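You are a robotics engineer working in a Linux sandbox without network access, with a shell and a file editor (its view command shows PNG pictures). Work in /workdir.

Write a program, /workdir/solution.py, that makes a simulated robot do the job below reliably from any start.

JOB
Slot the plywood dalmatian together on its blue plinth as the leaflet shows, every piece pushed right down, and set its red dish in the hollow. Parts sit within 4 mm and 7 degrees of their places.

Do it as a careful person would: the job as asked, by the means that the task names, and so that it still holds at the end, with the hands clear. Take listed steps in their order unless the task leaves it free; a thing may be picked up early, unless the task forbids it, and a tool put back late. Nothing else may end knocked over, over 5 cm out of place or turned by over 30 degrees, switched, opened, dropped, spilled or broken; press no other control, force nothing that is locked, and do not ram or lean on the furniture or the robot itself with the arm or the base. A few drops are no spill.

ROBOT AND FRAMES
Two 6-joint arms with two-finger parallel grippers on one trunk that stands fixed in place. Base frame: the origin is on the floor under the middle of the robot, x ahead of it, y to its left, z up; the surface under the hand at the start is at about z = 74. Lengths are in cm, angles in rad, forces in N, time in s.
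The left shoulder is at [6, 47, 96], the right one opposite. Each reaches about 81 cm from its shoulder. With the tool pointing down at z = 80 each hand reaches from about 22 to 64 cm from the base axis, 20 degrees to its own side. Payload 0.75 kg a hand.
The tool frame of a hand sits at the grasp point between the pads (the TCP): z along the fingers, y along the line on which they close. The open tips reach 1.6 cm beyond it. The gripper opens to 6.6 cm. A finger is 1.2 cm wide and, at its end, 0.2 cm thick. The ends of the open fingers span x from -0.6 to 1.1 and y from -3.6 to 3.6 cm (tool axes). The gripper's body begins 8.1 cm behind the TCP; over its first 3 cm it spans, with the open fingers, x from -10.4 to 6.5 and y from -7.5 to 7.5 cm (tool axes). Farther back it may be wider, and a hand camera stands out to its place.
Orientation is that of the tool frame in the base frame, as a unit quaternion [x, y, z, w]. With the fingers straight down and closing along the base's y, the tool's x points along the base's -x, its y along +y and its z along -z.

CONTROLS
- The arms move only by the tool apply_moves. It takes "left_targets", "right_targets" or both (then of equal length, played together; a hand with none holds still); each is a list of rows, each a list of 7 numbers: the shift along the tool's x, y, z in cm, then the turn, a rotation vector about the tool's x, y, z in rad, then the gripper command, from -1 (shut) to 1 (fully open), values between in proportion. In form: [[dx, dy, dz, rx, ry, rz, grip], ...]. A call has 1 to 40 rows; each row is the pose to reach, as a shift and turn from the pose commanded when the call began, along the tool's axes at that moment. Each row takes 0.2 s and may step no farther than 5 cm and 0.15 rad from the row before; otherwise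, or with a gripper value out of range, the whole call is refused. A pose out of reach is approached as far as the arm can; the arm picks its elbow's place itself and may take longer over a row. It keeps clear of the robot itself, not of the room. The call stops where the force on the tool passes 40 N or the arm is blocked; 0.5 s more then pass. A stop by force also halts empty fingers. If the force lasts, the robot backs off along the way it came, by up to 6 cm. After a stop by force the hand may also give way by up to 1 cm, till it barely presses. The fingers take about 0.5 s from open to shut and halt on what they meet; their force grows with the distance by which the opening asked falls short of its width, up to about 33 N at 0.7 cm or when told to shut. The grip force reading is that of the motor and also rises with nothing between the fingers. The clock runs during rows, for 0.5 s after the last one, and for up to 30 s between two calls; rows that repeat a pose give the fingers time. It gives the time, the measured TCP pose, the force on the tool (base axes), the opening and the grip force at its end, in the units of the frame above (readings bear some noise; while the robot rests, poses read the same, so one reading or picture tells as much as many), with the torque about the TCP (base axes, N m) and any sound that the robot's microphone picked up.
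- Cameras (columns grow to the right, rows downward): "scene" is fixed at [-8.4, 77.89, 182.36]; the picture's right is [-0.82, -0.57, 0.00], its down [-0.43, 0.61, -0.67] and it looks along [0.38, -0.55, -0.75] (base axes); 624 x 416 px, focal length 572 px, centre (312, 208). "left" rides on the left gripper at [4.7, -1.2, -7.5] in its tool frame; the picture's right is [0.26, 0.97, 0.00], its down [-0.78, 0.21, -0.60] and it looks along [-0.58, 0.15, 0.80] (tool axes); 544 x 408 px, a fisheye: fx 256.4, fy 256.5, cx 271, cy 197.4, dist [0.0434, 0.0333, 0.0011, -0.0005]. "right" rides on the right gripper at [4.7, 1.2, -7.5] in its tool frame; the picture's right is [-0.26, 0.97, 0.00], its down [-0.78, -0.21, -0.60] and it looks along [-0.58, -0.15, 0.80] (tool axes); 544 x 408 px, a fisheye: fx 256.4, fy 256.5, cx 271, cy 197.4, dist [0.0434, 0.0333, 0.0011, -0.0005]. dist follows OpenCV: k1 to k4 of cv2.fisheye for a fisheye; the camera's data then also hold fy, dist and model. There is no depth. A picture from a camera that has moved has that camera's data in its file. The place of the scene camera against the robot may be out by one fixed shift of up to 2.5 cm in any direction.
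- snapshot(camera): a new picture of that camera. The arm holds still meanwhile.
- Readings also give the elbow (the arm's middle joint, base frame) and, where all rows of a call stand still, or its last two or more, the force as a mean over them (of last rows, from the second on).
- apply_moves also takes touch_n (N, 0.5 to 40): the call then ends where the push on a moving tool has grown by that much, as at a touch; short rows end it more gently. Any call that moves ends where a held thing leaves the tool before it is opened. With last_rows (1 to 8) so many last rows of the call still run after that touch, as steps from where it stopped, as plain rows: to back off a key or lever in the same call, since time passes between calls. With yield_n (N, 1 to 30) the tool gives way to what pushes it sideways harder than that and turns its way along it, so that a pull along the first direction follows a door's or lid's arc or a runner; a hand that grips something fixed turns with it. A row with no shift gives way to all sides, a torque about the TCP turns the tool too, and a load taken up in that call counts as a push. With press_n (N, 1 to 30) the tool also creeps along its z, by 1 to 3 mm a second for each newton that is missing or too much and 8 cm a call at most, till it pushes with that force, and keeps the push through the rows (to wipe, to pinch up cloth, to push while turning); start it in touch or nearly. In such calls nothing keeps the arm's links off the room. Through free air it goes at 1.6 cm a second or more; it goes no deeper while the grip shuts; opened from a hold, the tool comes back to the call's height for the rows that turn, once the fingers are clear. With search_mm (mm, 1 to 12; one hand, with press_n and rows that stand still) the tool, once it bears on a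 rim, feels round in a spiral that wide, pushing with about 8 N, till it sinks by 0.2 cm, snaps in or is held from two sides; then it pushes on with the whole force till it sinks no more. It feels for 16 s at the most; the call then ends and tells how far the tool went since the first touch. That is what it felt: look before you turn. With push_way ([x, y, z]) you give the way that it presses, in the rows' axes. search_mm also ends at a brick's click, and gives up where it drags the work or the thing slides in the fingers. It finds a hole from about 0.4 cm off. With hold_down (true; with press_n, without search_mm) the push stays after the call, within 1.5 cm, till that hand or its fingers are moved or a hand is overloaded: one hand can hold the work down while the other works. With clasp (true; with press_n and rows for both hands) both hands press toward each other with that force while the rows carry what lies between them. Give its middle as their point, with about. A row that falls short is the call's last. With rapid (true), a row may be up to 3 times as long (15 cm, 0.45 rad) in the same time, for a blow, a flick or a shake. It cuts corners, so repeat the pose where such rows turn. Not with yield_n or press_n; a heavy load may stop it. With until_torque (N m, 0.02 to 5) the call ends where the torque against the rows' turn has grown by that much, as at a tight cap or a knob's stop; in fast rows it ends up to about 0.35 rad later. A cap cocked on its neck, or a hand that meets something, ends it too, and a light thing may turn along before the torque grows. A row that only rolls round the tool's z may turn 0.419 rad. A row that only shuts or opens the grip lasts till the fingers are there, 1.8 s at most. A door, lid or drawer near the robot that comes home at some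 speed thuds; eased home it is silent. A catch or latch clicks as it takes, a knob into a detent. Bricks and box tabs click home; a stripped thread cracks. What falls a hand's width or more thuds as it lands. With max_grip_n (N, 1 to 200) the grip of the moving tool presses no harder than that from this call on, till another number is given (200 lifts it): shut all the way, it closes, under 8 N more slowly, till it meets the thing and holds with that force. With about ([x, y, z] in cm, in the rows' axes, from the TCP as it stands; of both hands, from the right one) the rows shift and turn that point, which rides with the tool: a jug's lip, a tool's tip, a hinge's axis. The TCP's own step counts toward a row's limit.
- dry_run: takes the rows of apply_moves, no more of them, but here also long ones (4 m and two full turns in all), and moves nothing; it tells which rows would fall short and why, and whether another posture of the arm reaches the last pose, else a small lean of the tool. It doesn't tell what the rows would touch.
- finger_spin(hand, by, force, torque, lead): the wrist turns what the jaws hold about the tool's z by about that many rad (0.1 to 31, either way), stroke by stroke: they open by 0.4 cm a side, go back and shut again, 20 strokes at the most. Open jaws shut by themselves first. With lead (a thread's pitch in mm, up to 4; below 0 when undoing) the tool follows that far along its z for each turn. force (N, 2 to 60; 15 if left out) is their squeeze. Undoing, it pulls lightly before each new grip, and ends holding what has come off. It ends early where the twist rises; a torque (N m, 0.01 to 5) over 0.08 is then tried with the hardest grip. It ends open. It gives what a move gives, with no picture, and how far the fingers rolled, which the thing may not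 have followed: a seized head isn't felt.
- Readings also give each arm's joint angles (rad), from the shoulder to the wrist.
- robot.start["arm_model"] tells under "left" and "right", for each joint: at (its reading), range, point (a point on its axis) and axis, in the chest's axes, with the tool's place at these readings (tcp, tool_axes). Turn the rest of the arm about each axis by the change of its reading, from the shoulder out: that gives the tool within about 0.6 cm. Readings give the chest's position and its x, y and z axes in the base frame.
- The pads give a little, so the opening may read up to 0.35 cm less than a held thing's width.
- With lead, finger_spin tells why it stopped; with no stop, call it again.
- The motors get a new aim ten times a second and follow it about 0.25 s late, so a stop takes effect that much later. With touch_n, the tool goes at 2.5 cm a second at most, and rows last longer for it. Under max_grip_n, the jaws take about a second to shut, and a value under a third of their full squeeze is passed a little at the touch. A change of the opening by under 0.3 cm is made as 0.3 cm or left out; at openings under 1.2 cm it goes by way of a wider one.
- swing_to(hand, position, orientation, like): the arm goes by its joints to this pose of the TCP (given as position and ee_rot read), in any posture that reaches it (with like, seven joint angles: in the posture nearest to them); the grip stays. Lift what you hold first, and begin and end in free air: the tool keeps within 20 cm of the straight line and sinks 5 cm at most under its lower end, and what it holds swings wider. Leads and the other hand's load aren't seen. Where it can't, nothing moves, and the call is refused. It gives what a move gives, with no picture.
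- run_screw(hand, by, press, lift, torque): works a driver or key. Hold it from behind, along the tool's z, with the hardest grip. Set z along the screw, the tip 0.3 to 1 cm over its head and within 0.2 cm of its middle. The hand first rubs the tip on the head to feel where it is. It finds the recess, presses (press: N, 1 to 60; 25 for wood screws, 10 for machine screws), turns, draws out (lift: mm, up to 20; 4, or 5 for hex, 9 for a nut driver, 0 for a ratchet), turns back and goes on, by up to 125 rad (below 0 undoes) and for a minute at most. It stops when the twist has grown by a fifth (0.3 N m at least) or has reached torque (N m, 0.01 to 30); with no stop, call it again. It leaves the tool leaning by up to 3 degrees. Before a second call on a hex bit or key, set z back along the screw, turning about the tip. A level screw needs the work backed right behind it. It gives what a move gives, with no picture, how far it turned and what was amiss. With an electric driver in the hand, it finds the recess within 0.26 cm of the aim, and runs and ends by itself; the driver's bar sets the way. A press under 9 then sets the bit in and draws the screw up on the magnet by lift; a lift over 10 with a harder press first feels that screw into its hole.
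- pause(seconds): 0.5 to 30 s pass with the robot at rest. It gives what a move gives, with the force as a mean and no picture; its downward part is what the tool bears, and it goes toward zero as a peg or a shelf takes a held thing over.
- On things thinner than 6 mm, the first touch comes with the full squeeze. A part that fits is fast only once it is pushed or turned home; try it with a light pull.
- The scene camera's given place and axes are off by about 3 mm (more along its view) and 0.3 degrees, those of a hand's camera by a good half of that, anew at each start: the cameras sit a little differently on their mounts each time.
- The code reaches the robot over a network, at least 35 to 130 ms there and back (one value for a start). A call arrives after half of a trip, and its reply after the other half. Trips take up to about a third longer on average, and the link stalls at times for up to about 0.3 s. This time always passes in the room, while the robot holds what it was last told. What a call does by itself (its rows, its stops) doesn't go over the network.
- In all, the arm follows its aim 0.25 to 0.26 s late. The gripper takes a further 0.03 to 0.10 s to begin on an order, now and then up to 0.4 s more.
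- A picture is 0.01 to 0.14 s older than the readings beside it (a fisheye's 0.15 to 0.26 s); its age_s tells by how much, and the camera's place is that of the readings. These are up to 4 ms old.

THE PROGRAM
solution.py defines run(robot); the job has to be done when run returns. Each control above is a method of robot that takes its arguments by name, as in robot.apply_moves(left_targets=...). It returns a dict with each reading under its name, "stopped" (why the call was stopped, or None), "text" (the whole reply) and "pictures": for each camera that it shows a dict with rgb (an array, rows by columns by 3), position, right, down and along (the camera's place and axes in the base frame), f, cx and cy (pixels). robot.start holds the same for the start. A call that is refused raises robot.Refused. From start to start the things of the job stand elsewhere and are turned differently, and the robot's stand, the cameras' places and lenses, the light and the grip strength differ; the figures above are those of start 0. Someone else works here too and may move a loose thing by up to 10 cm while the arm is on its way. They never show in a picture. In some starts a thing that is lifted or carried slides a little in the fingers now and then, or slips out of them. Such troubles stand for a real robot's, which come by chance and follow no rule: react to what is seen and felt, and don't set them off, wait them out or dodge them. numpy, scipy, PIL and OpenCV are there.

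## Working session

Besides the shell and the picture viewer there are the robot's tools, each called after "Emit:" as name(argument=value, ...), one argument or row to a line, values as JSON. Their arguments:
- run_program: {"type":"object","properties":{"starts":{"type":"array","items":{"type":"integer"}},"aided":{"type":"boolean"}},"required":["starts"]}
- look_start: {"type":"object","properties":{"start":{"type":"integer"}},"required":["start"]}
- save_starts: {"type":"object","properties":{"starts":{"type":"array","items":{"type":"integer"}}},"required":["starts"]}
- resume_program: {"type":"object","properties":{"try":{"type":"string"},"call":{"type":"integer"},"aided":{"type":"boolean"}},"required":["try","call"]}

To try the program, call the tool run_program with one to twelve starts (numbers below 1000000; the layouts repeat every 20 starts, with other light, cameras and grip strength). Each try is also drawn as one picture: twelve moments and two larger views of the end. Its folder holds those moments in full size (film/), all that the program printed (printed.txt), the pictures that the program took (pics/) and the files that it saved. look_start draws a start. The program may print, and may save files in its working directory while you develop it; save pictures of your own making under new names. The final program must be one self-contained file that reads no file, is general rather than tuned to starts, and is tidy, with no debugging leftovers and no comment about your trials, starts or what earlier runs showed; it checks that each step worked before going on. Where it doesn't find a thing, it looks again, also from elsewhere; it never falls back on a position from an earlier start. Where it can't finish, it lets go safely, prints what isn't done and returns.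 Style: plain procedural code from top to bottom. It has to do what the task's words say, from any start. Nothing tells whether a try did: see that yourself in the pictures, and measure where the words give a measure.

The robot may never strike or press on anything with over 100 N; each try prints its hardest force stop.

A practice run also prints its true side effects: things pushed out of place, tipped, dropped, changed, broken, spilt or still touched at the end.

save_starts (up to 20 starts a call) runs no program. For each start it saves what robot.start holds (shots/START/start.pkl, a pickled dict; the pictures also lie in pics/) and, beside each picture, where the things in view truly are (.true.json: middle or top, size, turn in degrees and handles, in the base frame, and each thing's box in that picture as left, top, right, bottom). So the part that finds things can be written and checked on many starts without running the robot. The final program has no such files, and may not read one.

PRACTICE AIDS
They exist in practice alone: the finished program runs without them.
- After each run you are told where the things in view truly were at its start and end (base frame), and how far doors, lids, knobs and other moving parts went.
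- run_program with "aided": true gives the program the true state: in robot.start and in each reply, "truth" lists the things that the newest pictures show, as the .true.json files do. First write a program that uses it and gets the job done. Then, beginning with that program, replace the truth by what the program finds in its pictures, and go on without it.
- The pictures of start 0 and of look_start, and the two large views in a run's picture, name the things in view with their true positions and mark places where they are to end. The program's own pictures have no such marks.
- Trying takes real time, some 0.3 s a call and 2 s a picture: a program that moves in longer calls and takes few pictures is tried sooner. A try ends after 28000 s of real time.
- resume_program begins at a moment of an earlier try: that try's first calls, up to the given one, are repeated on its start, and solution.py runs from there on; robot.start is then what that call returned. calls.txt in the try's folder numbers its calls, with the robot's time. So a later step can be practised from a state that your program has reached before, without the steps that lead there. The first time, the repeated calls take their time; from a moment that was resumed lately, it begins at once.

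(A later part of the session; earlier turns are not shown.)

```bash
cd /workdir; cat dev/p8_build.py dev/t4.py dev/tlog.py
```

```text
# ---------------------------------------------------------------- looking

SLOT_PLAY = np.r_[0.1, 0.05, 0.05, np.radians([1.0, 0.5, 0.7])]
SEAT_PLAY = np.r_[0.04, 0.04, 0.04, np.radians([0.8, 1.5, 0.6])]
UNSEATED = np.r_[0.12, 0.4, 0.12, np.radians([1.5, 3, 2])]
TILTED = np.r_[0.12, 0.12, 0.2, np.radians([3, 3, 0.2])]
TRUST = np.array([0.8, 0.5, 0.8, 0.8, 1, 0.6])

# Places from which the left hand overlooks the table, with its swing and tilt; the right hand mirrors them.
VIEWPOINTS = [((38, 32, 104), 0, -10), ((30, 14, 103), -30, 10), ((36, 4, 100), -50, 15), ((40, 14, 102), 10, -5),
              ((30, 36, 108), 10, 10), ((28, 22, 110), -10, 10), ((44, 30, 108), -30, -5), ((30, 8, 108), -20, 0)]


def other_hand(hand):
    return 'right' if hand == 'left' else 'left'


def park(robot, hand):
    T = leaning((24, -38 * SENSE[hand], 104), 180, 0)
    if np.linalg.norm(gap(T, tool_now(hand))[:3]) > 5:
        travel(robot, hand, T)


def take_turn(robot, hand):
    """Gives this hand the table to itself."""
    park(robot, other_hand(hand))
    WORLD['hand'] = hand


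def look_round(robot, hand, viewpoints):
    """Views from one place after another, with the hand and its load above everything on the table."""
    take_turn(robot, hand)
    side, top = -SENSE[hand], cloud_now()[:, 2].max()
    for (x, y, z), swing, tilt in viewpoints:
        T = leaning((x, side * y, z), 180 + side * swing, tilt)
        load = [cloud_of([(name, T @ PIECES[name]['pose'])])[:-1, 2].min() for name in pieces_on(hand)]
        travel(robot, hand, within_reach(hand, raised(T, max(0, top + 3 - min(load + [z - 2])))))
        yield take_view(robot, hand)


def sight(view, board):
    return bool(board in WORLD['known'] and register(view, board)) or detect(view, board)


def find(robot, hand, board):
    """Searches for a board that isn't where it was expected. Tells whether it was found."""
    DEBUG('FIND', board, WORLD['x'][BLOCK[board]] * (1, 1, 57.3))
    loosen(board, 0.5, 2)
    for looker in (hand, other_hand(hand)) if board == 'plinth' else (hand,):
        for view in look_round(robot, looker, VIEWPOINTS[board == 'plinth':]):
            if sight(view, board):
                DEBUG('FOUND', view, WORLD['x'][BLOCK[board]] * (1, 1, 57.3))
                return True
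    return False


def survey(robot):
    """Finds the plinth, the racks and the table's ends. Tells whether all were found."""
    views = []
    for viewpoints in (VIEWPOINTS[:4], VIEWPOINTS[4:], VIEWPOINTS):
        for hand in HANDS:
            for view in look_round(robot, hand, viewpoints):
                views.append(view)
                for board in (hand + ' rack', 'plinth'):
                    sight(view, board)
        if len(WORLD['known']) == len(BOARDS):
            find_table_ends(views)
            DEBUG('survey', WORLD['x'][24:].reshape(3, 3) * (1, 1, 57.3), WORLD['front'], WORLD['back'])
            return True
    return False


def see_held(view, name):
    """Fits the held piece to the view and keeps its pose in the hand. Tells whether it was found."""
    hand = view['hand']
    names = things(hands=[hand])
    k, tool, best = names.index(name), tool_now(hand), (0.5, None)
    for slip in (1, 3, 8):
        sigma = np.r_[0.1 * slip, 0.1, 0.1 * slip, np.radians([2 if name == 'dish' else 0.5, 1.5 * slip, 0.5])]
        result = fit(view, camera_now(hand), np.zeros(6), bodies_of(names), [k],
                     [(tool @ pose((0.4, 0, 0.8)), [k], sigma)], search=slip > 1)
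        best = max(best, (share_found(result, [k], 12) - 0.01 * slip, result), key=lambda item: item[0])
        if best[0] > 0.72:
            break
    DEBUG('  held', view, best[1] or result, slip, best[0], best[1] and gap(PIECES[name]['pose'], inv(tool) @ best[1]['bodies'][k][1]))
    if best[1] is not None:
        PIECES[name]['pose'] = inv(tool) @ best[1]['bodies'][k][1]
    return best[1] is not None


def off_seat(name, T):
    """Shift and turn of a piece at T from its seat, in its own axes at its joints."""
    return gap(PIECES[name]['seat'] @ joint_frame(name), T @ joint_frame(name))


def keep_pose(name, T, trust):
    """Notes how a piece stands on the plinth, trusting each part of its offset so far. It can't be below its seat."""
    off = off_seat(name, T) * trust
    up = 2 if name == 'dish' else 1
    off[up] = max(off[up], 0)
    PIECES[name]['pose'] = PIECES[name]['seat'] @ joint_frame(name) @ nudge(off) @ inv(joint_frame(name))


def is_set(name):
    return PIECES[name]['on'] == 'plinth' and not PIECES[name]['astray']


def play_of(name):
    return TILTED if name == 'dish' else UNSEATED if is_set(name) else SLOT_PLAY


def see_board(view, board, watched=(), doubtful=None):
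    """Fits a board and the pieces on it and keeps how they stand. Gives the fit or None.

    A piece that doesn't show where it should is searched for by itself, sooner if it is watched.
    The fit also gives, for each piece, its pose on the board and the share of its edges that was found.
    """
    slack = {name: SEAT_PLAY for name in pieces_on(board) if is_set(name)}
    slack.update({doubtful: play_of(doubtful)} if doubtful else {})
    result = register(view, board, slack)
    if result is None:
        return None
    bodies, result['found'], result['poses'] = result['bodies'], {}, {}
    for name in slack:
        k, trust = result['names'].index(name), 1 if name == doubtful else TRUST
        found, clear = share_found(result, [k], 12), result['count'][k] > 40
        for wider in (1, 3):
            if found < (0.7 if name in watched else 0.45 * clear):
                trial = fit(view, result['camera'], np.zeros(6), bodies, [k],
                            [(bodies[k][1] @ joint_frame(name), [k], play_of(name) * wider)])
                DEBUG('   refit', name, found, wider, share_found(trial, [k], 12), gap(bodies[k][1] @ joint_frame(name), trial['bodies'][k][1] @ joint_frame(name)))
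                if share_found(trial, [k], 25) > max(found + 0.05 * (1 + wider), 0.55 + 0.03 * wider):
                    bodies, found, trust = trial['bodies'], share_found(trial, [k], 25), 1
        result['found'][name], result['poses'][name] = found, inv(result['board']) @ bodies[k][1]
        if found > 0.5 and is_set(name):
            keep_pose(name, result['poses'][name], trust)
        elif found > 0.5:
            PIECES[name]['pose'] = result['poses'][name]
    return result


def inspect(robot, name):
    """Looks at a piece from above its grip, with the fingers ready for it. Tells whether it is there."""
    hand, board, grip = hand_for(name), PIECES[name]['on'], PIECES[name]['grip']
    for height in (0, 3, 0):
        take_turn(robot, hand)
        ARMS[hand]['grip'] = FULL_OPENING if name == 'dish' else 2.4
        T = clear_above(hand, pose_of(name) @ grip, lift_clear(name, grip) + height)
        if np.linalg.norm(gap(T, tool_now(hand))[:3]) > 2:
            travel(robot, hand, T)
        view = take_view(robot, hand)
        result = see_board(view, board, [name], name)
        DEBUG('placed' if board == 'plinth' else 'rack', view, result, result and result['found'][name], result and board == 'plinth' and off_seat(name, result['poses'][name]))
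        if result and result['found'][name] > 0.5 + 0.04 * height:
            return True
        if result is None:
            find(robot, hand, board)
    return False


# ---------------------------------------------------------------- pushing the plinth

def plinth_place():
    return WORLD['x'][BLOCK['plinth']].copy()


def push(robot, hand, stroke, stance):
    """Makes one push with the shut fingertips and sees where the plinth went. Tells whether it was seen."""
    take_turn(robot, hand)
    planned, ARMS[hand]['grip'] = plinth_place(), 0
    travel(robot, hand, stroke_path(planned, stroke, stance)[0])
    if not see_board(take_view(robot, hand), 'plinth'):
        if not find(robot, hand, 'plinth'):
            return False
        if np.abs((plinth_place() - planned) * (1, 1, 15)).max() > 1.5:
            return True
        take_turn(robot, hand)
        travel(robot, hand, stroke_path(plinth_place(), stroke, stance)[0])
    before = plinth_place()
    above, start, *along, back, clear = stroke_path(before, stroke, stance)
    if go(robot, hand, start, 1.0):
        settle(robot, hand, start, [FINGERTIP], 0.3, 3)
    if np.linalg.norm(apply(start, FINGERTIP) - apply(tool_now(hand), FINGERTIP)) < 0.9:
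        shove(robot, hand, [joints_to(hand, T) for T in along])
        done = np.argmin([np.linalg.norm(gap(T, tool_now(hand))[:3]) for T in along]) / (len(along) - 1) * stroke[1]
        loosen('plinth', 0.2 + 0.06 * done, 1 + 0.6 * done, shifted(before, slide_of(stroke[0], done)))
    off = pose(back[:3, 3] - along[-1][:3, 3]) @ tool_now(hand)
    follow(robot, hand, [joints_to(hand, T) for T in (tool_now(hand), off, raised(off, 3))], free=False)
    travel(robot, hand, within_reach(hand, raised(off, 12)))
    seen = sight(take_view(robot, hand), 'plinth') or find(robot, hand, 'plinth')
    moved = np.linalg.norm((plinth_place() - before)[:2]) > 0.3 * stroke[1]
    PLAN['barred'] = [] if moved else PLAN['barred'] + [(hand, stroke[0])]
    DEBUG('PUSH', len(LOG) - 1, hand, stroke, [k for k, s in enumerate(STANCES) if s is stance], before * (1, 1, 57.3), slide_of(*stroke) * (1, 1, 57.3), np.r_[turn('z', -57.3 * before[2])[:2, :2] @ (plinth_place() - before)[:2], 57.3 * (plinth_place() - before)[2]], leeway(plinth_place()[None]))
    return seen


def arrange(robot, name):
    """Pushes the plinth to where this piece and the later ones can be set. Gives the way to set it, or None."""
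    names, fresh = list(STEPS)[list(STEPS).index(name):], False
    for _ in range(25):
        if name not in PLAN.get('before', ()) or np.abs(PLAN['racks'] - WORLD['x'][RACK_BLOCKS]).max() > 1.5:
            plan_pushes(names)
            fresh = True
        chosen = next_push(name, WORLD['hand'])
        if not fresh and (chosen or best_way(name) is None):
            PLAN.clear()
        elif chosen is None:
            break
        elif not push(robot, *chosen):
            return None
    return best_way(name)


# ---------------------------------------------------------------- taking and setting a piece

BONE_DROP = 0.8
AIMS = np.array([(0, 0), (0, 0), (0, 0), (1, 1), (-1, -1), (1, -1), (-1, 1), (0, 0), (2, 0), (-2, 0), (0, 2), (0, -2)]) * 0.11


def holding(name):
    arm = ARMS[hand_for(name)]
    return arm['grip'] == 0 and arm['opening'] > (3 if name == 'dish' else 0.15)


def clearing(name):
    """An opening that lets go of the piece without touching its neighbours."""
    return 5.8 if name == 'dish' else 1.4 if 'rib' in name else 2.0


def grasp(robot, name, at):
    """Comes down on the piece, which stands at this pose, and shuts the fingers. Tells whether they hold it."""
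    hand, piece = hand_for(name), PIECES[name]
    T = at @ piece['grip'] @ pose((0, -ARMS[hand]['midplane'], 0))
    above = within_reach(hand, raised(T, lift_clear(name, piece['grip'])))
    if np.linalg.norm(gap(above, tool_now(hand))[:3]) > 2.5:
        travel(robot, hand, above)
    settle(robot, hand, above, [FINGERTIP], 0.45, 2)
    if go(robot, hand, T, 1.0):
        settle(robot, hand, T, [FINGERTIP], 0.15)
    DEBUG('at grip', gap(T, tool_now(hand)))
    if np.abs(apply(inv(T) @ tool_now(hand), FINGERTIP) - FINGERTIP).max() < 0.6:
        set_grip(robot, hand, 0, max_grip_n=15 if name == 'dish' else 200)
        loosen(piece['on'], 0.2, 0.6)
        if holding(name):
            held = inv(tool_now(hand)) @ at
            if name != 'dish':
                held[1, 3] -= apply(held, apply(piece['grip'], FINGERTIP))[1] - ARMS[hand]['midplane']
            piece.update(on=hand, pose=held)
            return True
    DEBUG('NO GRASP', ARMS[hand]['opening'])
    set_grip(robot, hand, clearing(name))
    go(robot, hand, above, 1.0, free=False)
    return False


def pick(robot, name):
    """Lifts the piece out of its slot and sees how it sits in the fingers."""
    hand = hand_for(name)
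    if grasp(robot, name, pose_of(name)):
        go(robot, hand, raised(tool_now(hand), 2.5), 0.6, free=False)
        DEBUG('opening', ARMS[hand]['opening'])
        if holding(name) and see_held(take_view(robot, hand), name) and name != 'dish':
            ARMS[hand]['midplane'] = apply(PIECES[name]['pose'], apply(PIECES[name]['grip'], FINGERTIP))[1]


def tool_for(name, board, goal, height=0.0):
    """The tool's pose that has the held piece this high above the goal, a pose on the board."""
    return raised(board_pose(board) @ goal @ inv(PIECES[name]['pose']), height)


def off_goal(name, board, goal):
    """How far each of the piece's joints is from the goal, in the board's axes."""
    return apply(inv(board_pose(board)) @ pose_of(name), joint_points(name)) - apply(goal, joint_points(name))


def held_points(name):
    return apply(PIECES[name]['pose'], joint_points(name))


def aim(robot, name, board, seat):
    """Looks at the held piece and at what it slots into. Gives its seat as that now stands, or None."""
    hand, receivers = hand_for(name), STEPS[name][2] if board == 'plinth' else ()
    if not holding(name):
        return None
    view = take_view(robot, hand)
    see_held(view, name)
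    result = see_board(view, board, receivers)
    if result is None:
        DEBUG('  dog None', view)
        return None
    shifts = [apply(result['poses'][other] @ inv(PIECES[other]['seat']), point) - point
              for other, point in zip(receivers, apply(seat, joint_points(name)))]
    DEBUG('  dog', view, result, np.array(shifts).ravel()[:, None].T, off_goal(name, board, seat).ravel()[:, None].T, [round(float(result['found'][o]),2) for o in receivers])
    return pose(np.mean(shifts, 0) * (1, 1, 0)) @ seat if shifts else seat


def lower(robot, name, board, goal, top, bottom):
    """Lowers the held piece step by step. Gives the height at which it caught on something, or None."""
    hand, reached = hand_for(name), top
    for height in np.linspace(top, bottom, int(np.ceil((top - bottom) / 0.85)) + 1)[1:]:
        for attempt in range(3):
            before = reached
            target = min(height, reached - 0.9) if attempt else height
            glide(robot, hand, tool_for(name, board, goal, target), held_points(name), free=False)
            if name in ('backbone', 'dish'):
                see_held(take_view(robot, hand), name)
            reached = off_goal(name, board, goal)[:, 2].max()
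            DEBUG('down', target, off_goal(name, board, goal).ravel()[:, None].T, FORCE(hand))
            if reached < height + 0.25 or (attempt and reached > before - 0.2):
                break
        if reached > height + 0.25 or not holding(name):
            return reached
    return None


def below_rims(rims):
    """The height under which a piece has surely passed the last of these rims."""
    return max(rims[-1] - 0.65, 0.3)


def feed(robot, name, board, seat):
    """Feeds the held piece into its slot, past one rim after the other. Tells whether it went in."""
    hand, rims = hand_for(name), JOINTS[kind_of(name)][1] if board == 'plinth' else [0.3 if name == 'dish' else 1.2]
    travel(robot, hand, tool_for(name, board, seat, rims[0] + 1.2))
    goal = aim(robot, name, board, seat)
    height, misses = rims[0] + 0.35, 0
    if goal is None or np.abs(off_goal(name, board, goal)[:, :2]).max() > 2.5:
        return False
    glide(robot, hand, tool_for(name, board, goal, height), held_points(name))
    while height > 0:
        goal = aim(robot, name, board, seat)
        if goal is None or misses == len(AIMS):
            return False
        if name == 'bone' and board == 'plinth' and height < rims[0]:
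            settle(robot, hand, tool_for(name, board, goal, BONE_DROP), held_points(name), 0.06, 6, free=False)
            DEBUG('drop', off_goal(name, board, goal).ravel()[:, None].T, len(LOG))
            break
        goal = pose(np.r_[AIMS[misses], 0]) @ goal
        settle(robot, hand, tool_for(name, board, goal, height), held_points(name), 0.09, 5, hop=0.7)
        DEBUG('settled', height, off_goal(name, board, goal).ravel()[:, None].T, len(LOG))
        below = max([rim + 0.3 for rim in rims if rim + 0.7 < height] + [0])
        caught = lower(robot, name, board, goal, height, below)
        if caught is None or caught < below_rims(rims):
            height = below if caught is None else 0
        else:
            DEBUG('MISS', caught)
            misses, height = misses + 1, caught + 0.35
            glide(robot, hand, tool_for(name, board, goal, height), held_points(name), hop=0.7, free=False)
    return True


def press_home(robot, name, board, seat):
    """Pushes the held piece right down and eases off."""
    hand, points = hand_for(name), held_points(name)
    glide(robot, hand, tool_for(name, board, seat, -0.5), points, free=False)
    DEBUG('press', off_goal(name, board, seat).ravel()[:, None].T, FORCE(hand))
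    eased = tool_for(name, board, seat, off_goal(name, board, seat)[:, 2].max() + 0.12)
    glide(robot, hand, eased, points, free=False)
    settle(robot, hand, eased, points, 0.1, 4, free=False)
    DEBUG('relaxed', off_goal(name, board, seat).ravel()[:, None].T, FORCE(hand))


def set_down(robot, name, board, seat):
    """Presses the held piece home and lets go. The bone slides home by itself: a push on it tips the head."""
    hand, grip = hand_for(name), inv(PIECES[name]['pose'])
    if name != 'bone' or board != 'plinth':
        press_home(robot, name, board, seat)
    set_grip(robot, hand, clearing(name))
    PIECES[name].update(on=board, pose=seat)
    go(robot, hand, raised(tool_now(hand), lift_clear(name, grip) + 1), 0.7, free=False)


def within_arm(name):
    """Whether the hand, holding the piece as it does, reaches its seat."""
    heights = (0, JOINTS[kind_of(name)][1][0] + 1.2)
    return min(spare_reach(hand_for(name), tool_for(name, 'plinth', PIECES[name]['seat'], h)) for h in heights) > 0


def put_back(robot, name):
    """Returns the held piece to its rack."""
    hand = hand_for(name)
    rack = hand + ' rack'
    DEBUG('PUT BACK', name)
    take_turn(robot, hand)
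    for _ in range(2):
        if feed(robot, name, rack, racked(rack, name)):
            set_down(robot, name, rack, racked(rack, name))
            return
        if not (holding(name) and find(robot, hand, rack)):
            return


def set_piece(robot, name):
    """Slots the held piece in, or else puts it back."""
    hand, seat = hand_for(name), PIECES[name]['seat']
    for _ in range(3):
        if not (holding(name) and within_arm(name)):
            break
        take_turn(robot, hand)
        if feed(robot, name, 'plinth', seat):
            set_down(robot, name, 'plinth', seat)
            return
        if not (holding(name) and find(robot, hand, 'plinth')):
            break
    if holding(name):
        put_back(robot, name)
    if PIECES[name]['on'] == hand and not holding(name):
        DEBUG('LOST', name, len(LOG), tool_now(hand)[:3, 3])
        PIECES[name]['on'] = None


def misfit(name):
    """How far a piece stands above or beside its seat, as a share of what is allowed."""
    off = off_goal(name, 'plinth', PIECES[name]['seat'])
    off[:, 2] = np.maximum(off[:, 2], 0)
    turned = off_seat(name, PIECES[name]['pose'])[3:5 if name == 'dish' else 6]
    return max(np.linalg.norm(off, axis=1).max() / 0.4, np.linalg.norm(turned) / np.radians(7))


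def straighten(robot, name):
    """Takes hold of a piece on the plinth again and pushes it squarely down, or lifts it if it stands on a rim."""
    seat = PIECES[name]['seat']
    DEBUG('STRAIGHTEN', name, off_seat(name, PIECES[name]['pose']))
    set_grip(robot, hand_for(name), clearing(name))
    if name in ('dish', 'bone') or off_goal(name, 'plinth', seat)[:, 2].max() > below_rims(JOINTS[kind_of(name)][1]):
        pick(robot, name)
    elif grasp(robot, name, pose_of(name)):
        set_down(robot, name, 'plinth', seat)


def slid(name):
    """Whether the held piece has slid so far that little of it is left between the fingers."""
    planned, left = (lift_clear(name, grip) - 1 for grip in (PIECES[name]['grip'], inv(PIECES[name]['pose'])))
    return left < min(planned - 0.45, 1.3)


def recover(robot, name):
    """Looks for a lost piece in its seat and in its rack. Tells whether it was found."""
    piece, rack = PIECES[name], hand_for(name) + ' rack'
    for board, place in (('plinth', piece['seat']), (rack, racked(rack, name))):
        piece.update(on=board, pose=place)
        if inspect(robot, name):
            return True
    piece['on'] = None
    return False


def build(robot, name):
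    """Does one step of the leaflet. Tells whether the piece stands in its seat."""
    piece, touches = PIECES[name], 0
    for _ in range(16):
        if piece['on'] in RACKS:
            way = arrange(robot, name)
            DEBUG('=====', name, way and (way['tilt'], round(float(way['reach']), 1), way['grip'][:3, 3]), LAST['clock'], len(LOG))
            if way is None:
                return False
            piece.update(grip=way['grip'], seat=way['seat'])
            if not inspect(robot, name):
                piece['on'] = None
            elif spare_reach(hand_for(name), pose_of(name) @ way['grip']) > -0.5:
                pick(robot, name)
                if holding(name) and slid(name):
                    put_back(robot, name)
        elif piece['on'] in HANDS:
            set_piece(robot, name)
        elif piece['on'] is None:
            if not recover(robot, name):
                return False
        elif not inspect(robot, name):
            piece['on'] = None
        elif misfit(name) < 0.6 + 0.1 * touches:
            piece['pose'] = piece['seat']
            return True
        else:
            straighten(robot, name)
            touches += 1
    return False

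def main(robot):
    start_arms(robot.start); start_world(); PLAN.clear()
    if not survey(robot): DEBUG('SURVEY FAILED'); return
    for name in STEPS:
        pickle.dump((ARMS,WORLD,PIECES),open(f'state_{len(LOG)-1}.pkl','wb'))
        DEBUG('#####',name,len(LOG)-1)
        if not build(robot,name):
            DEBUG('FAILED',name,PIECES[name]['on']); break
    else: DEBUG('ALL DONE',LAST['clock'])
    for h in HANDS: park(robot,h)


import pickle, time, traceback
np.set_printoptions(precision=2,suppress=True,linewidth=200)
LOG=[]; OUT=open('debug.txt','w'); LAST={}; FITS=[]
def DEBUG(*a):
    out=[]
    for x in a:
        if isinstance(x,dict) and 'picture' in x: out.append(f'#{len(LOG)-1}')
        elif isinstance(x,dict) and 'hits' in x:
            out.append(f"[{int(x['hits'].sum())}/{int(x['count'].sum())} s{x.get('surprise',0):.0f} d{np.sqrt(np.diag(x['doubt']))[-6:]*[1,1,1,57,57,57]}]")
        elif isinstance(x,np.ndarray) and x.shape==(6,): out.append(str(x*[1,1,1,57.3,57.3,57.3]))
        elif isinstance(x,float): out.append(f'{x:.2f}')
        else: out.append(str(x))
    print(*out,file=OUT,flush=True)
_fit=fit
def fit(view,camera,sigma,bodies,wanted,loose=(),search=True):
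    r=_fit(view,camera,sigma,bodies,wanted,loose,search)
    names={id(s):n for n,s in SHAPES.items()}
    FITS.append(dict(i=len(LOG)-1,hand=view.get('hand'),pivot=view['pivot'],mount=ARMS[view['hand']]['mount'],opening=ARMS[view['hand']]['opening'],camera=camera,sigma=sigma,bodies=[(names[id(s)],T) for s,T in bodies],wanted=list(wanted),loose=list(loose),search=search,pixel=r.get('pixel'),hit=r.get('hit'),hits=r['hits'],count=r['count'],out=r['camera']))
    return r
def FORCE(h): return LAST[h+'_force']
def TRUTH(robot,name=None):
    r=robot.r.snapshot(camera='scene')
    return [(t['name'],t['centre'],t['yaw'],t['tilt']) for t in r.get('truth',[]) if name is None or t['name'].split()[-1] in name]
class Spy:
    def __init__(s,robot): s.r=robot; s.start=robot.start; s.Refused=robot.Refused; LOG.append(('start',dict(robot.start),{})); s.tag=''
    def __getattr__(s,name):
        f=getattr(s.r,name)
        def g(**kw):
            r=f(**kw); LOG.append(('snap '+s.tag if name=='snapshot' else name,dict(r),{h:ARMS[h]['command'].copy() for h in ARMS}))
            if name!='snapshot': LAST.update(r)
            if name=='apply_moves':
                odd=[l for l in r['text'].split('\n') if ': [' not in l and 'width' not in l and 'grasp_force' not in l and 'clock' not in l and 'stops so far' not in l]
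                if odd: DEBUG('NOTE',len(LOG)-1,r['stopped'],odd)
            return r
        return g
def run(robot):
    try: main(Spy(robot))
    except Exception: DEBUG(traceback.format_exc())
    finally: pickle.dump(LOG,open('log.pkl','wb')); pickle.dump(FITS,open('fits.pkl','wb'))
```

```bash
cd /workdir; cat dev/ev.py dev/ed.py dev/sum.sh dev/show.py dev/off.py; ls; ls runs 2>/dev/null | tail -20
```

```text
# usage: ev.py RUN first last hand names...
import pickle,numpy as np,sys
run,a,b,h=sys.argv[1],int(sys.argv[2]),int(sys.argv[3]),sys.argv[4]
L=pickle.load(open(f'/workdir/runs/{run}/log.pkl','rb'))
for i,(t,r,c) in enumerate(L):
    if a<=i<=b:
        if t!='apply_moves': print(i,'snap'); continue
        print(i,r[h+'_position'],r[h+'_force'],r[h+'_gripper_width'],*[f"| {n} {x['centre']} y{x['yaw']:.0f} t{x['tilt']}" for n in sys.argv[5:] for x in r.get('truth',[]) if n in x['name'].split()[-1:] or x['name']==n],'STOP' if r['stopped'] else '')
def sub(f,a,b):
    f='/workdir/dev/'+f; s=open(f).read(); assert s.count(a)==1,(f,a,s.count(a)); open(f,'w').write(s.replace(a,b))
def cut(f,a,b,new):
    f='/workdir/dev/'+f; s=open(f).read(); assert s.count(a)==1,(f,a,s.count(a)); i=s.index(a); j=s.index(b,i+1) if b else len(s); open(f,'w').write(s[:i]+new+s[j:])
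for d in /workdir/runs/$1_*; do echo "--- $d"; grep -E "${2:-=====|MISS|None|NOTE|Error|PUSH|FIND|FOUND|LOST|PUT|FAILED|STRAI|DONE}" $d/debug.txt | sed 's/np.float64//g' | cut -c1-${W:-190} | head -${N:-70}; done
# usage: show.py RUN ZOOM idx...
import sys,os
if os.path.exists('/tmp/x.png'): os.remove('/tmp/x.png')
exec(open('/workdir/dev/off.py').read())
run=sys.argv[1]; L=pickle.load(open(f'/workdir/runs/{run}/log.pkl','rb')); F=pickle.load(open(f'/workdir/runs/{run}/fits.pkl','rb'))
ims=[]; z=float(sys.argv[2])
for a in sys.argv[3:]:
    i=int(a); g={}
    for f in F:
        if f['i']==i and f['pixel'] is not None:
            g[tuple(f['wanted'])]=f; print(i,f['search'],' '.join(f"{f['bodies'][k][0][:7]} {int(f['hits'][k])}/{int(f['count'][k])}" for k in f['wanted']))
    res={k:np.concatenate([f[k] for f in g.values()]) for k in ('pixel','hit')} if g else {}
    im=overlay({'picture':list(L[i][1]['pictures'].values())[0]},res,z,rot=False,crop=(0,0,544,int(os.environ.get('H',300)))); cv2.putText(im,a,(5,20),0,.7,(255,255,0),2); ims.append(im)
montage(ims,min(len(ims),2 if len(ims)<=4 else 3))
import pickle,time,json,glob,sys
from PIL import Image
for f in ('p0_head','p1_vision','p2_arm','p3_parts','p4_motion','p5_world','p6_plan','p7_push'):
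    try: exec(open(f'/workdir/dev/{f}.py').read())
    except FileNotFoundError: pass
_s=open('/workdir/dev/lib.py').read(); exec(_s[_s.index('np.set_print'):_s.index("exec(open('/workdir/dev/p2")])
class Replay:
    def __init__(s,run):
        s.L=pickle.load(open(f'/workdir/runs/{run}/log.pkl','rb')); s.start=s.L[0][1]; s.i=0
    def next(s):
        while s.i+1<len(s.L):
            s.i+=1; t,r,c=s.L[s.i]
            if 'left_position' in r: note_readings(r)
            if t.startswith('snap'): return take_view(s,list(r['pictures'])[0])
    def snapshot(s,camera): return s.L[s.i][1]
__pycache__
dev
pics
runs
shots
solution.py
start0
020_start1
020_start12
020_start17
020_start19
020_start2
020_start3
020_start4
020_start6
021_start0
021_start10
021_start12
021_start13
021_start14
021_start16
021_start18
021_start4
021_start6
021_start7
021_start8
021_start9
```

```bash
cd /workdir; grep -n "#####" runs/021_start6/debug.txt | tail -4; awk '/##### ears/{f=1} f' runs/021_start6/debug.txt | sed 's/np.float64//g' | cut -c1-230 | head -70
```

```text
381:##### tail 479
412:##### head 515
433:##### bone 539
449:##### ears 563
##### ears 563
NOTE 566 stopped in row 4 (right hand): the force on the tool passed its limit at 65 N (the readings are from after the stop); the commanded pose is now the measured one ['heard: thud, thud', 'stopped in row 4 (right hand): the fo
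FIND plinth [29.45  2.38 90.37]
NOTE 568 None ['heard: thud, thud']
FOUND #569 [28.78  7.56 91.87]
===== ears (25, 23.6, array([1.79, 3.39, 0.  ])) 1113.30 570
rack #572 [184/195 s6 d[0.08 0.04 0.03 0.51 0.26 0.67]] 0.89 False
at grip [-0.04  0.01 -0.3   0.37  0.06  0.38]
opening 0.30
  held #576 [25/36 s0 d[0.08 0.02 0.1  0.42 1.46 0.48]] 8 0.69 [-0.01  0.   -0.01 -0.01 -0.01 -0.02]
  held #578 [35/36 s0 d[0.05 0.02 0.1  0.39 1.39 0.47]] 1 0.95 [-0.01  0.01 -0.    0.08 -0.09 -0.12]
   refit rump 0.09 1 0.05 [ 0.   -0.11  0.01  0.09  0.06 -0.09]
   refit rump 0.09 3 0.00 [0. 0. 0. 0. 0. 0.]
   refit tail 0.06 1 0.03 [-0.   -0.02  0.    0.01 -0.04  0.02]
   refit tail 0.06 3 0.05 [-0.09 -1.12  0.04  0.32 -0.74  0.95]
   refit bone 0.21 1 0.75 [ 0.05 -0.24 -0.05 -0.47 -4.35 -0.23]
  dog #578 [1447/1796 s7 d[0.03 0.03 0.04 0.74 1.11 0.6 ]] [[ 0.06  0.27 -0.02]] [[-0.15 -0.16  3.29]] [0.92]
  held #580 [34/37 s0 d[0.05 0.02 0.1  0.39 1.39 0.47]] 1 0.90 [-0.01  0.01 -0.    0.09 -0.08 -0.1 ]
   refit rump 0.07 1 0.09 [ 0.01 -0.21  0.02  0.09  0.32 -0.02]
   refit rump 0.07 3 0.00 [0. 0. 0. 0. 0. 0.]
   refit tail 0.07 1 0.07 [ 0.01  0.   -0.01 -0.13  0.15 -0.09]
   refit tail 0.07 3 0.04 [-0.01 -0.18  0.01  0.29 -0.49  0.3 ]
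  dog #580 [1525/1834 s3 d[0.03 0.03 0.04 0.74 1.11 0.6 ]] [[ 0.08  0.31 -0.02]] [[0.22 0.28 2.94]] [0.91]
settled 3.08 [[-0.02  0.14  2.94]] 585
down 2.48 [[-0.04  0.14  2.53]] [1.6, -8.8, 1.2]
down 1.88 [[0.04 0.06 1.92]] [-1.0, 0.4, 0.5]
  held #587 [34/37 s0 d[0.05 0.02 0.1  0.38 1.39 0.47]] 1 0.93 [ 0.01 -0.   -0.01  0.02 -0.04  0.03]
   refit rump 0.06 1 0.04 [-0.    0.11 -0.01 -0.07 -0.19  0.08]
   refit rump 0.06 3 0.00 [0. 0. 0. 0. 0. 0.]
   refit tail 0.10 1 0.09 [ 0.01  0.05 -0.01  0.05 -0.15  0.04]
   refit tail 0.10 3 0.06 [-0.06  0.07  0.13  0.72 -1.37  0.53]
  dog #587 [1554/1849 s2 d[0.03 0.03 0.04 0.74 1.09 0.6 ]] [[ 0.08  0.32 -0.01]] [[0.13 0.36 1.91]] [0.89]
settled 1.88 [[0.05 0.04 1.91]] 588
down 1.25 [[0.06 0.04 1.54]] [0.8, -1.6, 1.6]
down 0.64 [[0.1  0.12 0.84]] [0.5, -2.4, 1.7]
down 0.63 [[0.11 0.11 0.83]] [-0.9, 6.6, -0.2]
down 0.00 [[0.02 0.01 0.54]] [0.1, -0.7, 1.8]
down -0.36 [[0.09 0.04 0.05]] [-1.0, 2.4, 2.2]
press [[ 0.06 -0.07 -0.03]] [-2.5, 6.9, 0.1]
relaxed [[ 0.13 -0.01  0.43]] [-0.9, 8.2, -0.9]
   refit rump 0.05 1 0.06 [-0.    0.06 -0.   -0.04 -0.02  0.01]
   refit rump 0.05 3 0.00 [-0. -0.  0.  0.  0.  0.]
   refit head 0.35 1 0.91 [-0.04  0.12 -0.04  1.47  5.05  0.27]
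   refit tail 0.09 1 0.06 [-0.   -0.08 -0.01 -0.12  0.14 -0.11]
   refit tail 0.09 3 0.14 [-0.06 -1.33 -0.06  1.12 -2.81  2.17]
placed #600 [1378/1819 s6 d[0.03 0.03 0.04 0.74 1.15 0.6 ]] 0.92 [-0.02 -0.03  0.02 -0.14 -0.04  0.02]
ALL DONE 1170.90
```

```bash
cd /workdir; grep -n "#####" runs/021_start13/debug.txt | tail -6; awk '/##### ears/{f=1} f' runs/021_start13/debug.txt | sed 's/np.float64//g' | cut -c1-230 | head -70
```

```text
455:##### collar 520
476:##### rump 547
509:##### tail 584
530:##### head 607
553:##### bone 633
571:##### ears 653
##### ears 653
===== ears (25, 20.0, array([1.79, 3.39, 0.  ])) 1242.00 654
rack #656 [190/197 s4 d[0.08 0.05 0.03 0.52 0.26 0.67]] 0.94 False
at grip [ 0.12 -0.09 -0.08  0.19 -0.1  -0.07]
opening 0.30
  held #660 [28/33 s0 d[0.06 0.02 0.1  0.47 1.42 0.49]] 1 0.85 [-0.03  0.02 -0.02  0.01 -0.   -0.14]
  held #663 [22/33 s0 d[0.08 0.03 0.1  0.47 1.45 0.49]] 8 0.66 [ 0.   -0.    0.02 -0.01 -0.01  0.01]
   refit head 0.07 1 0.40 [-0.05  0.71  0.07  0.41  3.02 -1.44]
   refit head 0.07 3 0.48 [-0.03  0.78 -0.02  2.83  1.61 -1.16]
   refit collar 0.15 1 0.19 [-0.01  0.07 -0.05 -0.59 -1.28  0.07]
   refit collar 0.15 3 0.30 [ 0.04  0.45 -0.03 -1.4  -1.87  0.09]
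   refit bone 0.09 1 0.10 [ 0.03  0.29 -0.01 -0.15 -2.43 -0.28]
   refit bone 0.09 3 0.03 [ 0.    0.32  0.18  0.28 -0.76 -0.07]
  dog #663 [1261/1790 s67 d[0.03 0.03 0.04 0.76 1.2  0.6 ]] [[ 0.09 -0.25  0.02]] [[0.05 1.09 2.73]] [0.07]
  held #665 [23/33 s0 d[0.13 0.04 0.26 0.46 4.04 0.48]] 8 0.66 [-0.   -0.05  0.01 -0.03  0.01  0.21]
   refit head 0.10 1 0.37 [ 0.01  0.89  0.06  0.68  2.13 -1.49]
   refit head 0.10 3 0.42 [ 0.01  0.86  0.11  2.02  0.9  -2.4 ]
   refit collar 0.36 1 0.38 [-0.   -0.04  0.01  0.26  1.02  0.04]
   refit collar 0.36 3 0.30 [ 0.02  0.45 -0.09 -2.62 -1.54 -0.03]
   refit bone 0.09 1 0.14 [ 0.01  0.01 -0.03 -0.13 -2.41  0.01]
   refit bone 0.09 3 0.07 [ 0.01  0.45  0.15  0.1  -3.85 -0.17]
  dog #665 [1220/1811 s402 d[0.04 0.03 0.04 0.77 1.39 0.6 ]] [[ 0.16 -0.21  0.02]] [[0.33 1.08 2.61]] [0.1]
settled 3.08 [[-0.07  0.02  2.94]] 667
down 2.48 [[-0.09 -0.09  2.28]] [-0.2, -0.1, 0.9]
down 1.88 [[-0.03 -0.13  2.21]] [0.4, -1.1, 1.7]
down 1.31 [[ 0.05 -0.08  1.61]] [0.0, -2.5, 2.4]
  held #670 [22/33 s0 d[0.12 0.04 0.26 0.49 4.09 0.49]] 8 0.64 [ 0.02 -0.08 -0.    0.   -0.    0.3 ]
   refit head 0.11 1 0.38 [ 0.    0.79  0.04  0.41  1.6  -0.73]
   refit head 0.11 3 0.50 [-0.    0.82  0.05  2.3   2.78  0.03]
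   refit tail 0.29 1 0.69 [-0.04  0.06  0.07  1.21 -1.66  1.16]
   refit collar 0.18 1 0.30 [-0.01 -0.03 -0.04 -0.58 -1.77  0.16]
   refit collar 0.18 3 0.34 [ 0.06  1.09 -0.06 -4.13  0.23  0.38]
   refit bone 0.17 1 0.19 [ 0.03  0.33 -0.05 -0.13 -3.26 -0.38]
   refit bone 0.17 3 0.32 [ -0.     0.26   0.5   -1.2  -13.32  -0.03]
   refit dish 0.20 1 0.86 [ 0.24 -0.02 -0.25  0.44  5.67 -0.  ]
  dog #670 [1212/1804 s1335 d[0.04 0.03 0.04 0.78 1.46 0.6 ]] [[ 0.12 -0.2   0.01]] [[0.21 1.32 1.37]] [0.11]
settled 1.88 [[-0.01 -0.02  2.  ]] 672
down 1.25 [[ 0.02 -0.03  1.42]] [0.4, -1.6, 2.2]
down 0.63 [[ 0.   -0.04  0.94]] [0.8, -1.0, 1.7]
down 0.04 [[-0.01  0.03  0.04]] [-0.9, 1.0, 2.8]
down 0.00 [[-0.02  0.03  0.02]] [-0.3, 1.1, 3.3]
press [[-0.03 -0.36 -0.19]] [2.2, -7.5, 4.7]
relaxed [[-0.12 -0.07 -0.14]] [-1.2, -0.6, 0.6]
NOTE 679 None ['heard: thud']
NOTE 680 None ['heard: thud']
placed #681 None None None
FIND plinth [ 32.78  -2.39 364.72]
FOUND #689 [ 33.23  -2.63 364.6 ]
placed #692 None None None
FIND plinth [ 33.23  -2.63 364.6 ]
NOTE 698 None ['left hand out of reach, approached as far as the arm can: row 18 (row 18: the arm is stretched; short by 0.6 cm and 0.035 rad)']
FOUND #719 [ 32.88  -2.45 364.48]
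placed #723 None None None
FIND plinth [ 32.88  -2.45 364.48]
FOUND #734 [ 33.12  -2.37 364.38]
placed #736 None None None
FIND plinth [ 33.12  -2.37 364.38]
placed #772 None None None
FIND plinth [ 33.12  -2.37 364.38]
FOUND #782 [ 33.45  -2.27 363.79]
placed #784 None None None
FIND plinth [ 33.45  -2.27 363.79]
NOTE 803 None ['left hand out of reach, approached as far as the arm can: row 12 (row 12: joint 5 at its end (1 is at the shoulder); short by 1.8 cm and 0.017 rad)']
rack #822 None None None
FIND left rack [ 37.17  41.68 270.11]
FOUND #825 [ 36.99  41.65 270.26]
rack #827 None None None
FIND left rack [ 36.99  41.65 270.26]
FOUND #830 [ 37.23  41.6  270.14]
   refit ears 0.06 1 0.06 [-0.    0.    0.    0.05  0.02 -0.  ]
```

```bash
cd /workdir; python3 dev/ev.py 021_start6 558 570 right rump tail head plinth | cut -c1-300; python3 dev/ev.py 021_start6 564 570 left; echo;  python3 dev/ev.py 021_start13 648 668 left head collar plinth bone | cut -c1-330; python3 dev/ev.py 021_start13 650 656 right;  awk '/##### bone/{f=1} f' runs/021_start13/debug.txt | sed 's/np.float64//g' | cut -c1-230 | head -20
```

```text
558 [27.38, -10.28, 96.32] [-0.9, -5.4, -1.4] 0.3 | rump [29.2, 11.4, 85.3] y1 t0 | tail [29.2, 11.8, 89.1] y91 t0 | head [29.3, -8.4, 92.5] y91 t2 | plinth [29.3, 2.3, 75.4] y90 t0 
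559 [27.39, -10.26, 96.33] [-1.4, -3.4, -0.9] 0.3 | rump [29.2, 11.4, 85.3] y1 t0 | tail [29.2, 11.8, 89.1] y91 t0 | head [29.3, -8.4, 92.5] y91 t2 | plinth [29.3, 2.3, 75.4] y90 t0 
560 [27.4, -10.23, 96.35] [-2.0, -4.4, -0.4] 2.02 | rump [29.2, 11.4, 85.3] y1 t0 | tail [29.2, 11.8, 89.1] y91 t0 | head [29.4, -8.4, 92.5] y91 t0 | plinth [29.3, 2.3, 75.4] y90 t0 
561 [27.65, -10.45, 99.92] [-0.8, 0.3, -3.3] 2.02 | rump [29.2, 11.4, 85.3] y1 t0 | tail [29.2, 11.8, 89.1] y91 t0 | head [29.4, -8.4, 92.5] y91 t0 | plinth [29.3, 2.3, 75.4] y90 t0 
562 [27.34, -10.48, 97.88] [1.1, 0.9, 2.0] 2.42 | rump [29.2, 11.4, 85.3] y1 t0 | tail [29.2, 11.8, 89.1] y91 t0 | head [29.4, -8.4, 92.5] y91 t0 | plinth [29.3, 2.3, 75.4] y90 t0 
563 snap
564 [26.69, -14.94, 115.68] [3.3, 4.6, 2.6] 0.0 | rump [29.2, 11.4, 85.3] y1 t0 | tail [29.2, 11.8, 89.1] y91 t0 | head [29.4, -8.4, 92.5] y91 t0 | plinth [29.3, 2.3, 75.4] y90 t0 
565 [28.46, -14.02, 82.74] [-2.4, -14.2, 28.0] 0.0 | rump [29.2, 12.2, 85.3] y2 t2 | tail [29.3, 12.7, 89.1] y92 t2 | head [30.7, -8.3, 92.3] y93 t20 | plinth [29.3, 2.3, 75.4] y90 t0 
566 [28.0, -15.12, 80.9] [-0.1, -0.2, -2.7] 0.0 | rump [23.7, 35.2, 77.9] y32 t87 | tail [37.4, 9.7, 77.1] y-132 t88 | head [28.5, -3.2, 92.4] y86 t5 | plinth [28.7, 7.5, 75.4] y92 t0 STOP
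567 snap
568 [30.4, -14.22, 103.21] [-2.5, -5.0, -1.9] 0.0 | rump [47.1, 14.6, 2.7] y122 t0 | tail [43.9, 10.0, 74.2] y150 t90 | head [28.5, -3.2, 92.5] y86 t4 | plinth [28.7, 7.5, 75.4] y92 t0 
569 snap
570 [24.0, -38.08, 103.88] [2.6, 2.1, 2.4] 0.0 | rump [47.1, 14.6, 2.7] y122 t0 | tail [43.9, 10.0, 74.2] y150 t90 | head [28.5, -3.2, 92.5] y86 t4 | plinth [28.7, 7.5, 75.4] y92 t0 
564 [23.75, 38.17, 103.95] [0.1, 0.7, -0.6] 2.42 
565 [23.75, 38.17, 103.95] [0.6, -0.4, -0.1] 2.42 
566 [23.75, 38.17, 103.95] [-0.3, -0.1, -0.3] 2.42 STOP
567 snap
568 [23.75, 38.17, 103.95] [0.3, 0.0, 0.2] 2.42 
569 snap
570 [23.75, 38.17, 103.95] [0.0, 0.1, 1.0] 2.42 

648 [24.22, 37.89, 104.04] [-0.3, 0.3, -0.2] 2.38 | head [22.8, -3.4, 92.5] y3 t1 | collar [24.7, -3.2, 89.2] y-87 t3 | plinth [33.4, -2.4, 75.4] y4 t0 | bone [20.7, -3.6, 94.3] y-86 t1 
649 [24.22, 37.89, 104.04] [-1.0, 0.6, 1.0] 2.38 | head [22.8, -3.4, 92.5] y3 t1 | collar [24.7, -3.2, 89.2] y-87 t3 | plinth [33.4, -2.4, 75.4] y4 t0 | bone [20.6, -3.6, 94.3] y-86 t1 
650 [24.22, 37.89, 104.04] [0.3, 0.1, -0.5] 2.38 | head [22.8, -3.4, 92.5] y3 t1 | collar [24.7, -3.2, 89.2] y-87 t3 | plinth [33.4, -2.4, 75.4] y4 t0 | bone [20.6, -3.6, 94.2] y-86 t1 
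651 [24.22, 37.89, 104.04] [0.4, 0.1, 0.2] 2.38 | head [22.8, -3.4, 92.5] y3 t0 | collar [24.7, -3.2, 89.2] y-87 t2 | plinth [33.4, -2.4, 75.4] y4 t0 | bone [20.5, -3.5, 93.5] y-86 t0 
652 [24.22, 37.89, 104.04] [0.6, 0.0, 0.7] 2.38 | head [22.8, -3.4, 92.5] y3 t0 | collar [24.7, -3.2, 89.2] y-87 t2 | plinth [33.4, -2.4, 75.4] y4 t0 | bone [20.5, -3.5, 93.5] y-86 t0 
653 snap
654 [24.22, 37.89, 104.04] [0.6, -0.6, 0.5] 2.38 | head [22.8, -3.4, 92.5] y3 t0 | collar [24.7, -3.2, 89.2] y-87 t2 | plinth [33.4, -2.4, 75.4] y4 t0 | bone [20.5, -3.5, 93.5] y-86 t0 
655 [31.12, 46.62, 81.81] [0.5, -0.6, 3.2] 2.38 | head [22.8, -3.4, 92.5] y3 t0 | collar [24.7, -3.2, 89.2] y-87 t2 | plinth [33.4, -2.4, 75.4] y4 t0 | bone [20.5, -3.5, 93.5] y-86 t0 
656 snap
657 [31.08, 46.37, 78.45] [0.2, -0.7, 3.0] 2.38 | head [22.8, -3.4, 92.5] y3 t0 | collar [24.7, -3.2, 89.2] y-87 t2 | plinth [33.4, -2.4, 75.4] y4 t0 | bone [20.5, -3.5, 93.5] y-86 t0 
658 [30.99, 46.4, 78.43] [0.2, 0.6, 1.6] 0.3 | head [22.8, -3.4, 92.5] y3 t0 | collar [24.7, -3.2, 89.2] y-87 t2 | plinth [33.4, -2.4, 75.4] y4 t0 | bone [20.5, -3.5, 93.5] y-86 t0 
659 [30.86, 46.39, 80.85] [-0.7, 0.3, -4.6] 0.3 | head [22.8, -3.4, 92.5] y3 t0 | collar [24.7, -3.2, 89.2] y-87 t2 | plinth [33.4, -2.4, 75.4] y4 t0 | bone [20.5, -3.5, 93.5] y-86 t0 
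660 snap
661 [33.2, 14.84, 98.8] [-2.7, 3.4, -2.2] 0.3 | head [22.8, -3.4, 92.5] y3 t0 | collar [24.7, -3.2, 89.2] y-87 t2 | plinth [33.4, -2.4, 75.4] y4 t0 | bone [20.5, -3.5, 93.5] y-86 t0 
662 [23.78, -1.39, 98.84] [-2.5, 5.7, -0.2] 0.3 | head [22.8, -5.2, 92.6] y7 t17 | collar [24.8, -4.2, 89.3] y-85 t10 | plinth [33.4, -2.4, 75.4] y4 t0 | bone [20.5, -5.8, 93.4] y-83 t17 
663 snap
664 [24.08, -2.56, 98.96] [-2.4, 7.0, -1.9] 0.3 | head [23.0, -6.2, 92.6] y7 t19 | collar [24.9, -5.1, 89.4] y-84 t13 | plinth [33.4, -2.4, 75.4] y4 t0 | bone [20.7, -6.9, 93.5] y-82 t19 
665 snap
666 [23.93, -3.94, 99.27] [0.6, -0.7, 2.6] 0.3 | head [23.0, -7.2, 92.5] y7 t23 | collar [24.9, -5.8, 89.4] y-84 t17 | plinth [33.4, -2.4, 75.4] y4 t0 | bone [20.7, -7.9, 93.4] y-82 t23 
667 [23.92, -4.06, 98.61] [-0.2, -0.1, 0.9] 0.3 | head [23.0, -7.5, 92.5] y7 t24 | collar [24.9, -6.0, 89.4] y-84 t18 | plinth [33.4, -2.4, 75.4] y4 t0 | bone [20.7, -8.2, 93.3] y-82 t24 
668 [23.98, -4.09, 98.54] [0.4, -1.1, 1.7] 0.3 | head [23.0, -7.6, 92.5] y7 t24 | collar [24.9, -6.1, 89.4] y-84 t18 | plinth [33.4, -2.4, 75.4] y4 t0 | bone [20.7, -8.3, 93.3] y-81 t24 
650 [20.77, -5.83, 96.11] [0.8, 0.5, 1.7] 0.3 
651 [20.7, -5.86, 95.94] [-1.2, -0.8, 1.0] 2.02 
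652 [20.67, -5.98, 99.43] [1.7, 1.7, -3.1] 2.02 
653 snap
654 [23.76, -37.95, 104.12] [2.3, 1.6, 1.5] 2.42 
655 [23.73, -37.99, 104.04] [1.6, 1.1, 1.9] 2.42 
656 snap
##### bone 633
===== bone (25, 23.2, array([2.29, 3.24, 0.  ])) 1207.80 634
rack #635 [123/130 s3 d[0.08 0.05 0.04 0.8  0.34 0.67]] 0.90 False
at grip [ 0.08  0.14 -0.03 -0.03 -0.1  -0.54]
opening 0.30
  held #639 [10/11 s0 d[0.06 0.03 0.1  0.48 1.43 0.49]] 1 0.82 [-0.02  0.01  0.02 -0.01 -0.   -0.08]
  held #641 [9/12 s0 d[0.08 0.03 0.1  0.49 1.45 0.49]] 1 0.76 [ 0.   -0.    0.   -0.   -0.    0.03]
   refit head 0.50 1 0.67 [ 0.04  0.03  0.06  0.31 -0.54 -0.02]
   refit head 0.67 3 0.68 [-0.01  0.06  0.01  0.84 -0.32  0.63]
  dog #641 [1253/1557 s1 d[0.03 0.03 0.04 0.79 1.44 0.6 ]] [[ 0.15 -0.09  0.04]] [[ 0.22 -0.09  2.14]] [0.67]
  held #643 [11/14 s0 d[0.08 0.03 0.1  0.49 1.46 0.49]] 1 0.81 [ 0.01 -0.01  0.   -0.01  0.    0.04]
  dog #643 [1309/1558 s1 d[0.03 0.03 0.04 0.79 1.44 0.6 ]] [[ 0.14 -0.1   0.03]] [[ 0.2  -0.11  1.41]] [0.73]
settled 1.50 [[ 0.06 -0.02  1.41]] 644
down 0.95 [[ 0.1  -0.08  1.07]] [0.2, 0.8, 1.7]
  held #645 [12/13 s0 d[0.08 0.03 0.1  0.48 1.46 0.49]] 1 0.89 [ 0.   -0.    0.   -0.01  0.01  0.02]
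  dog #645 [1323/1565 s2 d[0.03 0.03 0.04 0.79 1.44 0.6 ]] [[ 0.16 -0.07  0.03]] [[ 0.26 -0.16  1.1 ]] [0.82]
drop [[ 0.09 -0.07  0.8 ]] 651
placed #653 [1409/1670 s1 d[0.03 0.03 0.04 0.79 1.45 0.6 ]] 0.77 [ 0.02  0.06 -0.11 -0.64 -0.34 -0.25]
##### ears 653
===== ears (25, 20.0, array([1.79, 3.39, 0.  ])) 1242.00 654
```

```bash
cd /workdir; cat > dev/downs.py <<'E'
import re,glob,sys,collections
import numpy as np
run=sys.argv[1]
tab=collections.OrderedDict()
for d in sorted(glob.glob(f'/workdir/runs/{run}_*')):
    name=None; row=collections.OrderedDict()
    for l in open(d+'/debug.txt'):
        if l.startswith('#####'): name=' '.join(l.split()[1:-1]); row[name]=[]
        if l.startswith('MISS'): row[name].append(l.split()[1])
        if l.startswith('STRAI'): row[name].append('S')
        if l.startswith('PUT'): row[name].append('P')
    print(d.split('_')[-1],' | '.join(f"{n[:7]+n[-1]*('rib' in n)}: {' '.join(v)}" for n,v in row.items() if v))
E
python3 dev/downs.py 021; python3 dev/downs.py 020 | cut -c1-300; python3 dev/downs.py 019 | cut -c1-300
```

```text
start0 backbon: 1.61 | small rb: 2.00
start10 dish: 0.66 0.75 0.72 0.78 0.71 0.80 0.74 0.70 0.78 0.85 0.68 0.77 0.74 0.74 0.78 0.84 | backbon: 2.99 3.05 2.55 2.90
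start12 dish: P 0.67 0.51 P
start13 backbon: 1.88 1.95 1.91 1.95 1.87 1.77 1.79 1.88 1.60 1.88 1.56 | small rb: 3.72 2.06 1.74 | rump: 1.56
start14 
start16 front l: 1.09
start18 bone: S S S
start4 backbon: 3.36 1.86 | large ra: 3.08 3.13 3.09 3.08 | small rb: 2.07
start6 backbon: 2.76 2.80 | tail: 0.82
start7 dish: 0.62
start8 backbon: 3.36 1.62 1.48 1.59 1.81 | large ra: S
start9 dish: P 1.54 2.72 3.80 3.78 3.78 3.83 3.83 3.79 3.79 3.79 3.80 3.78 1.69 1.72 1.63 1.73 1.70 1.67 1.65 1.60 1.60 1.71 1.65 1.65 1.60 1.84 P
start0 
start1 dish: 0.54 0.55 0.58 0.44 | collar: 1.17
start12 hind le: P P 1.03 P 1.14 1.03 1.07 1.04 1.04 1.03 1.03 1.00 0.97 0.92 0.94 0.99 0.90 0.88 0.82 0.60
start17 bone: S
start19 dish: 0.51 | large rb: 2.03 | rump: 1.16 | bone: S S S | ears: 1.38
start2 front l: 0.72 0.67 0.65 0.62 0.63 0.62 | large ra: 3.15
start3 dish: 0.51 | backbon: 2.08 2.07 1.98 2.02 | rump: 1.50 1.45 1.45 1.51 1.81 1.41 1.68
start4 dish: 0.58 0.60 0.62 0.64 0.71 0.73 0.69 0.73 0.71 0.51 0.71 0.63 0.40
start6 collar: 1.27 | bone: S
start11 dish: 0.56 0.39 0.58 | backbon: 1.83
start15 
start5 hind le: 1.18 1.38 | backbon: 1.38 1.48 1.40 S S S | large rb: 3.23
```

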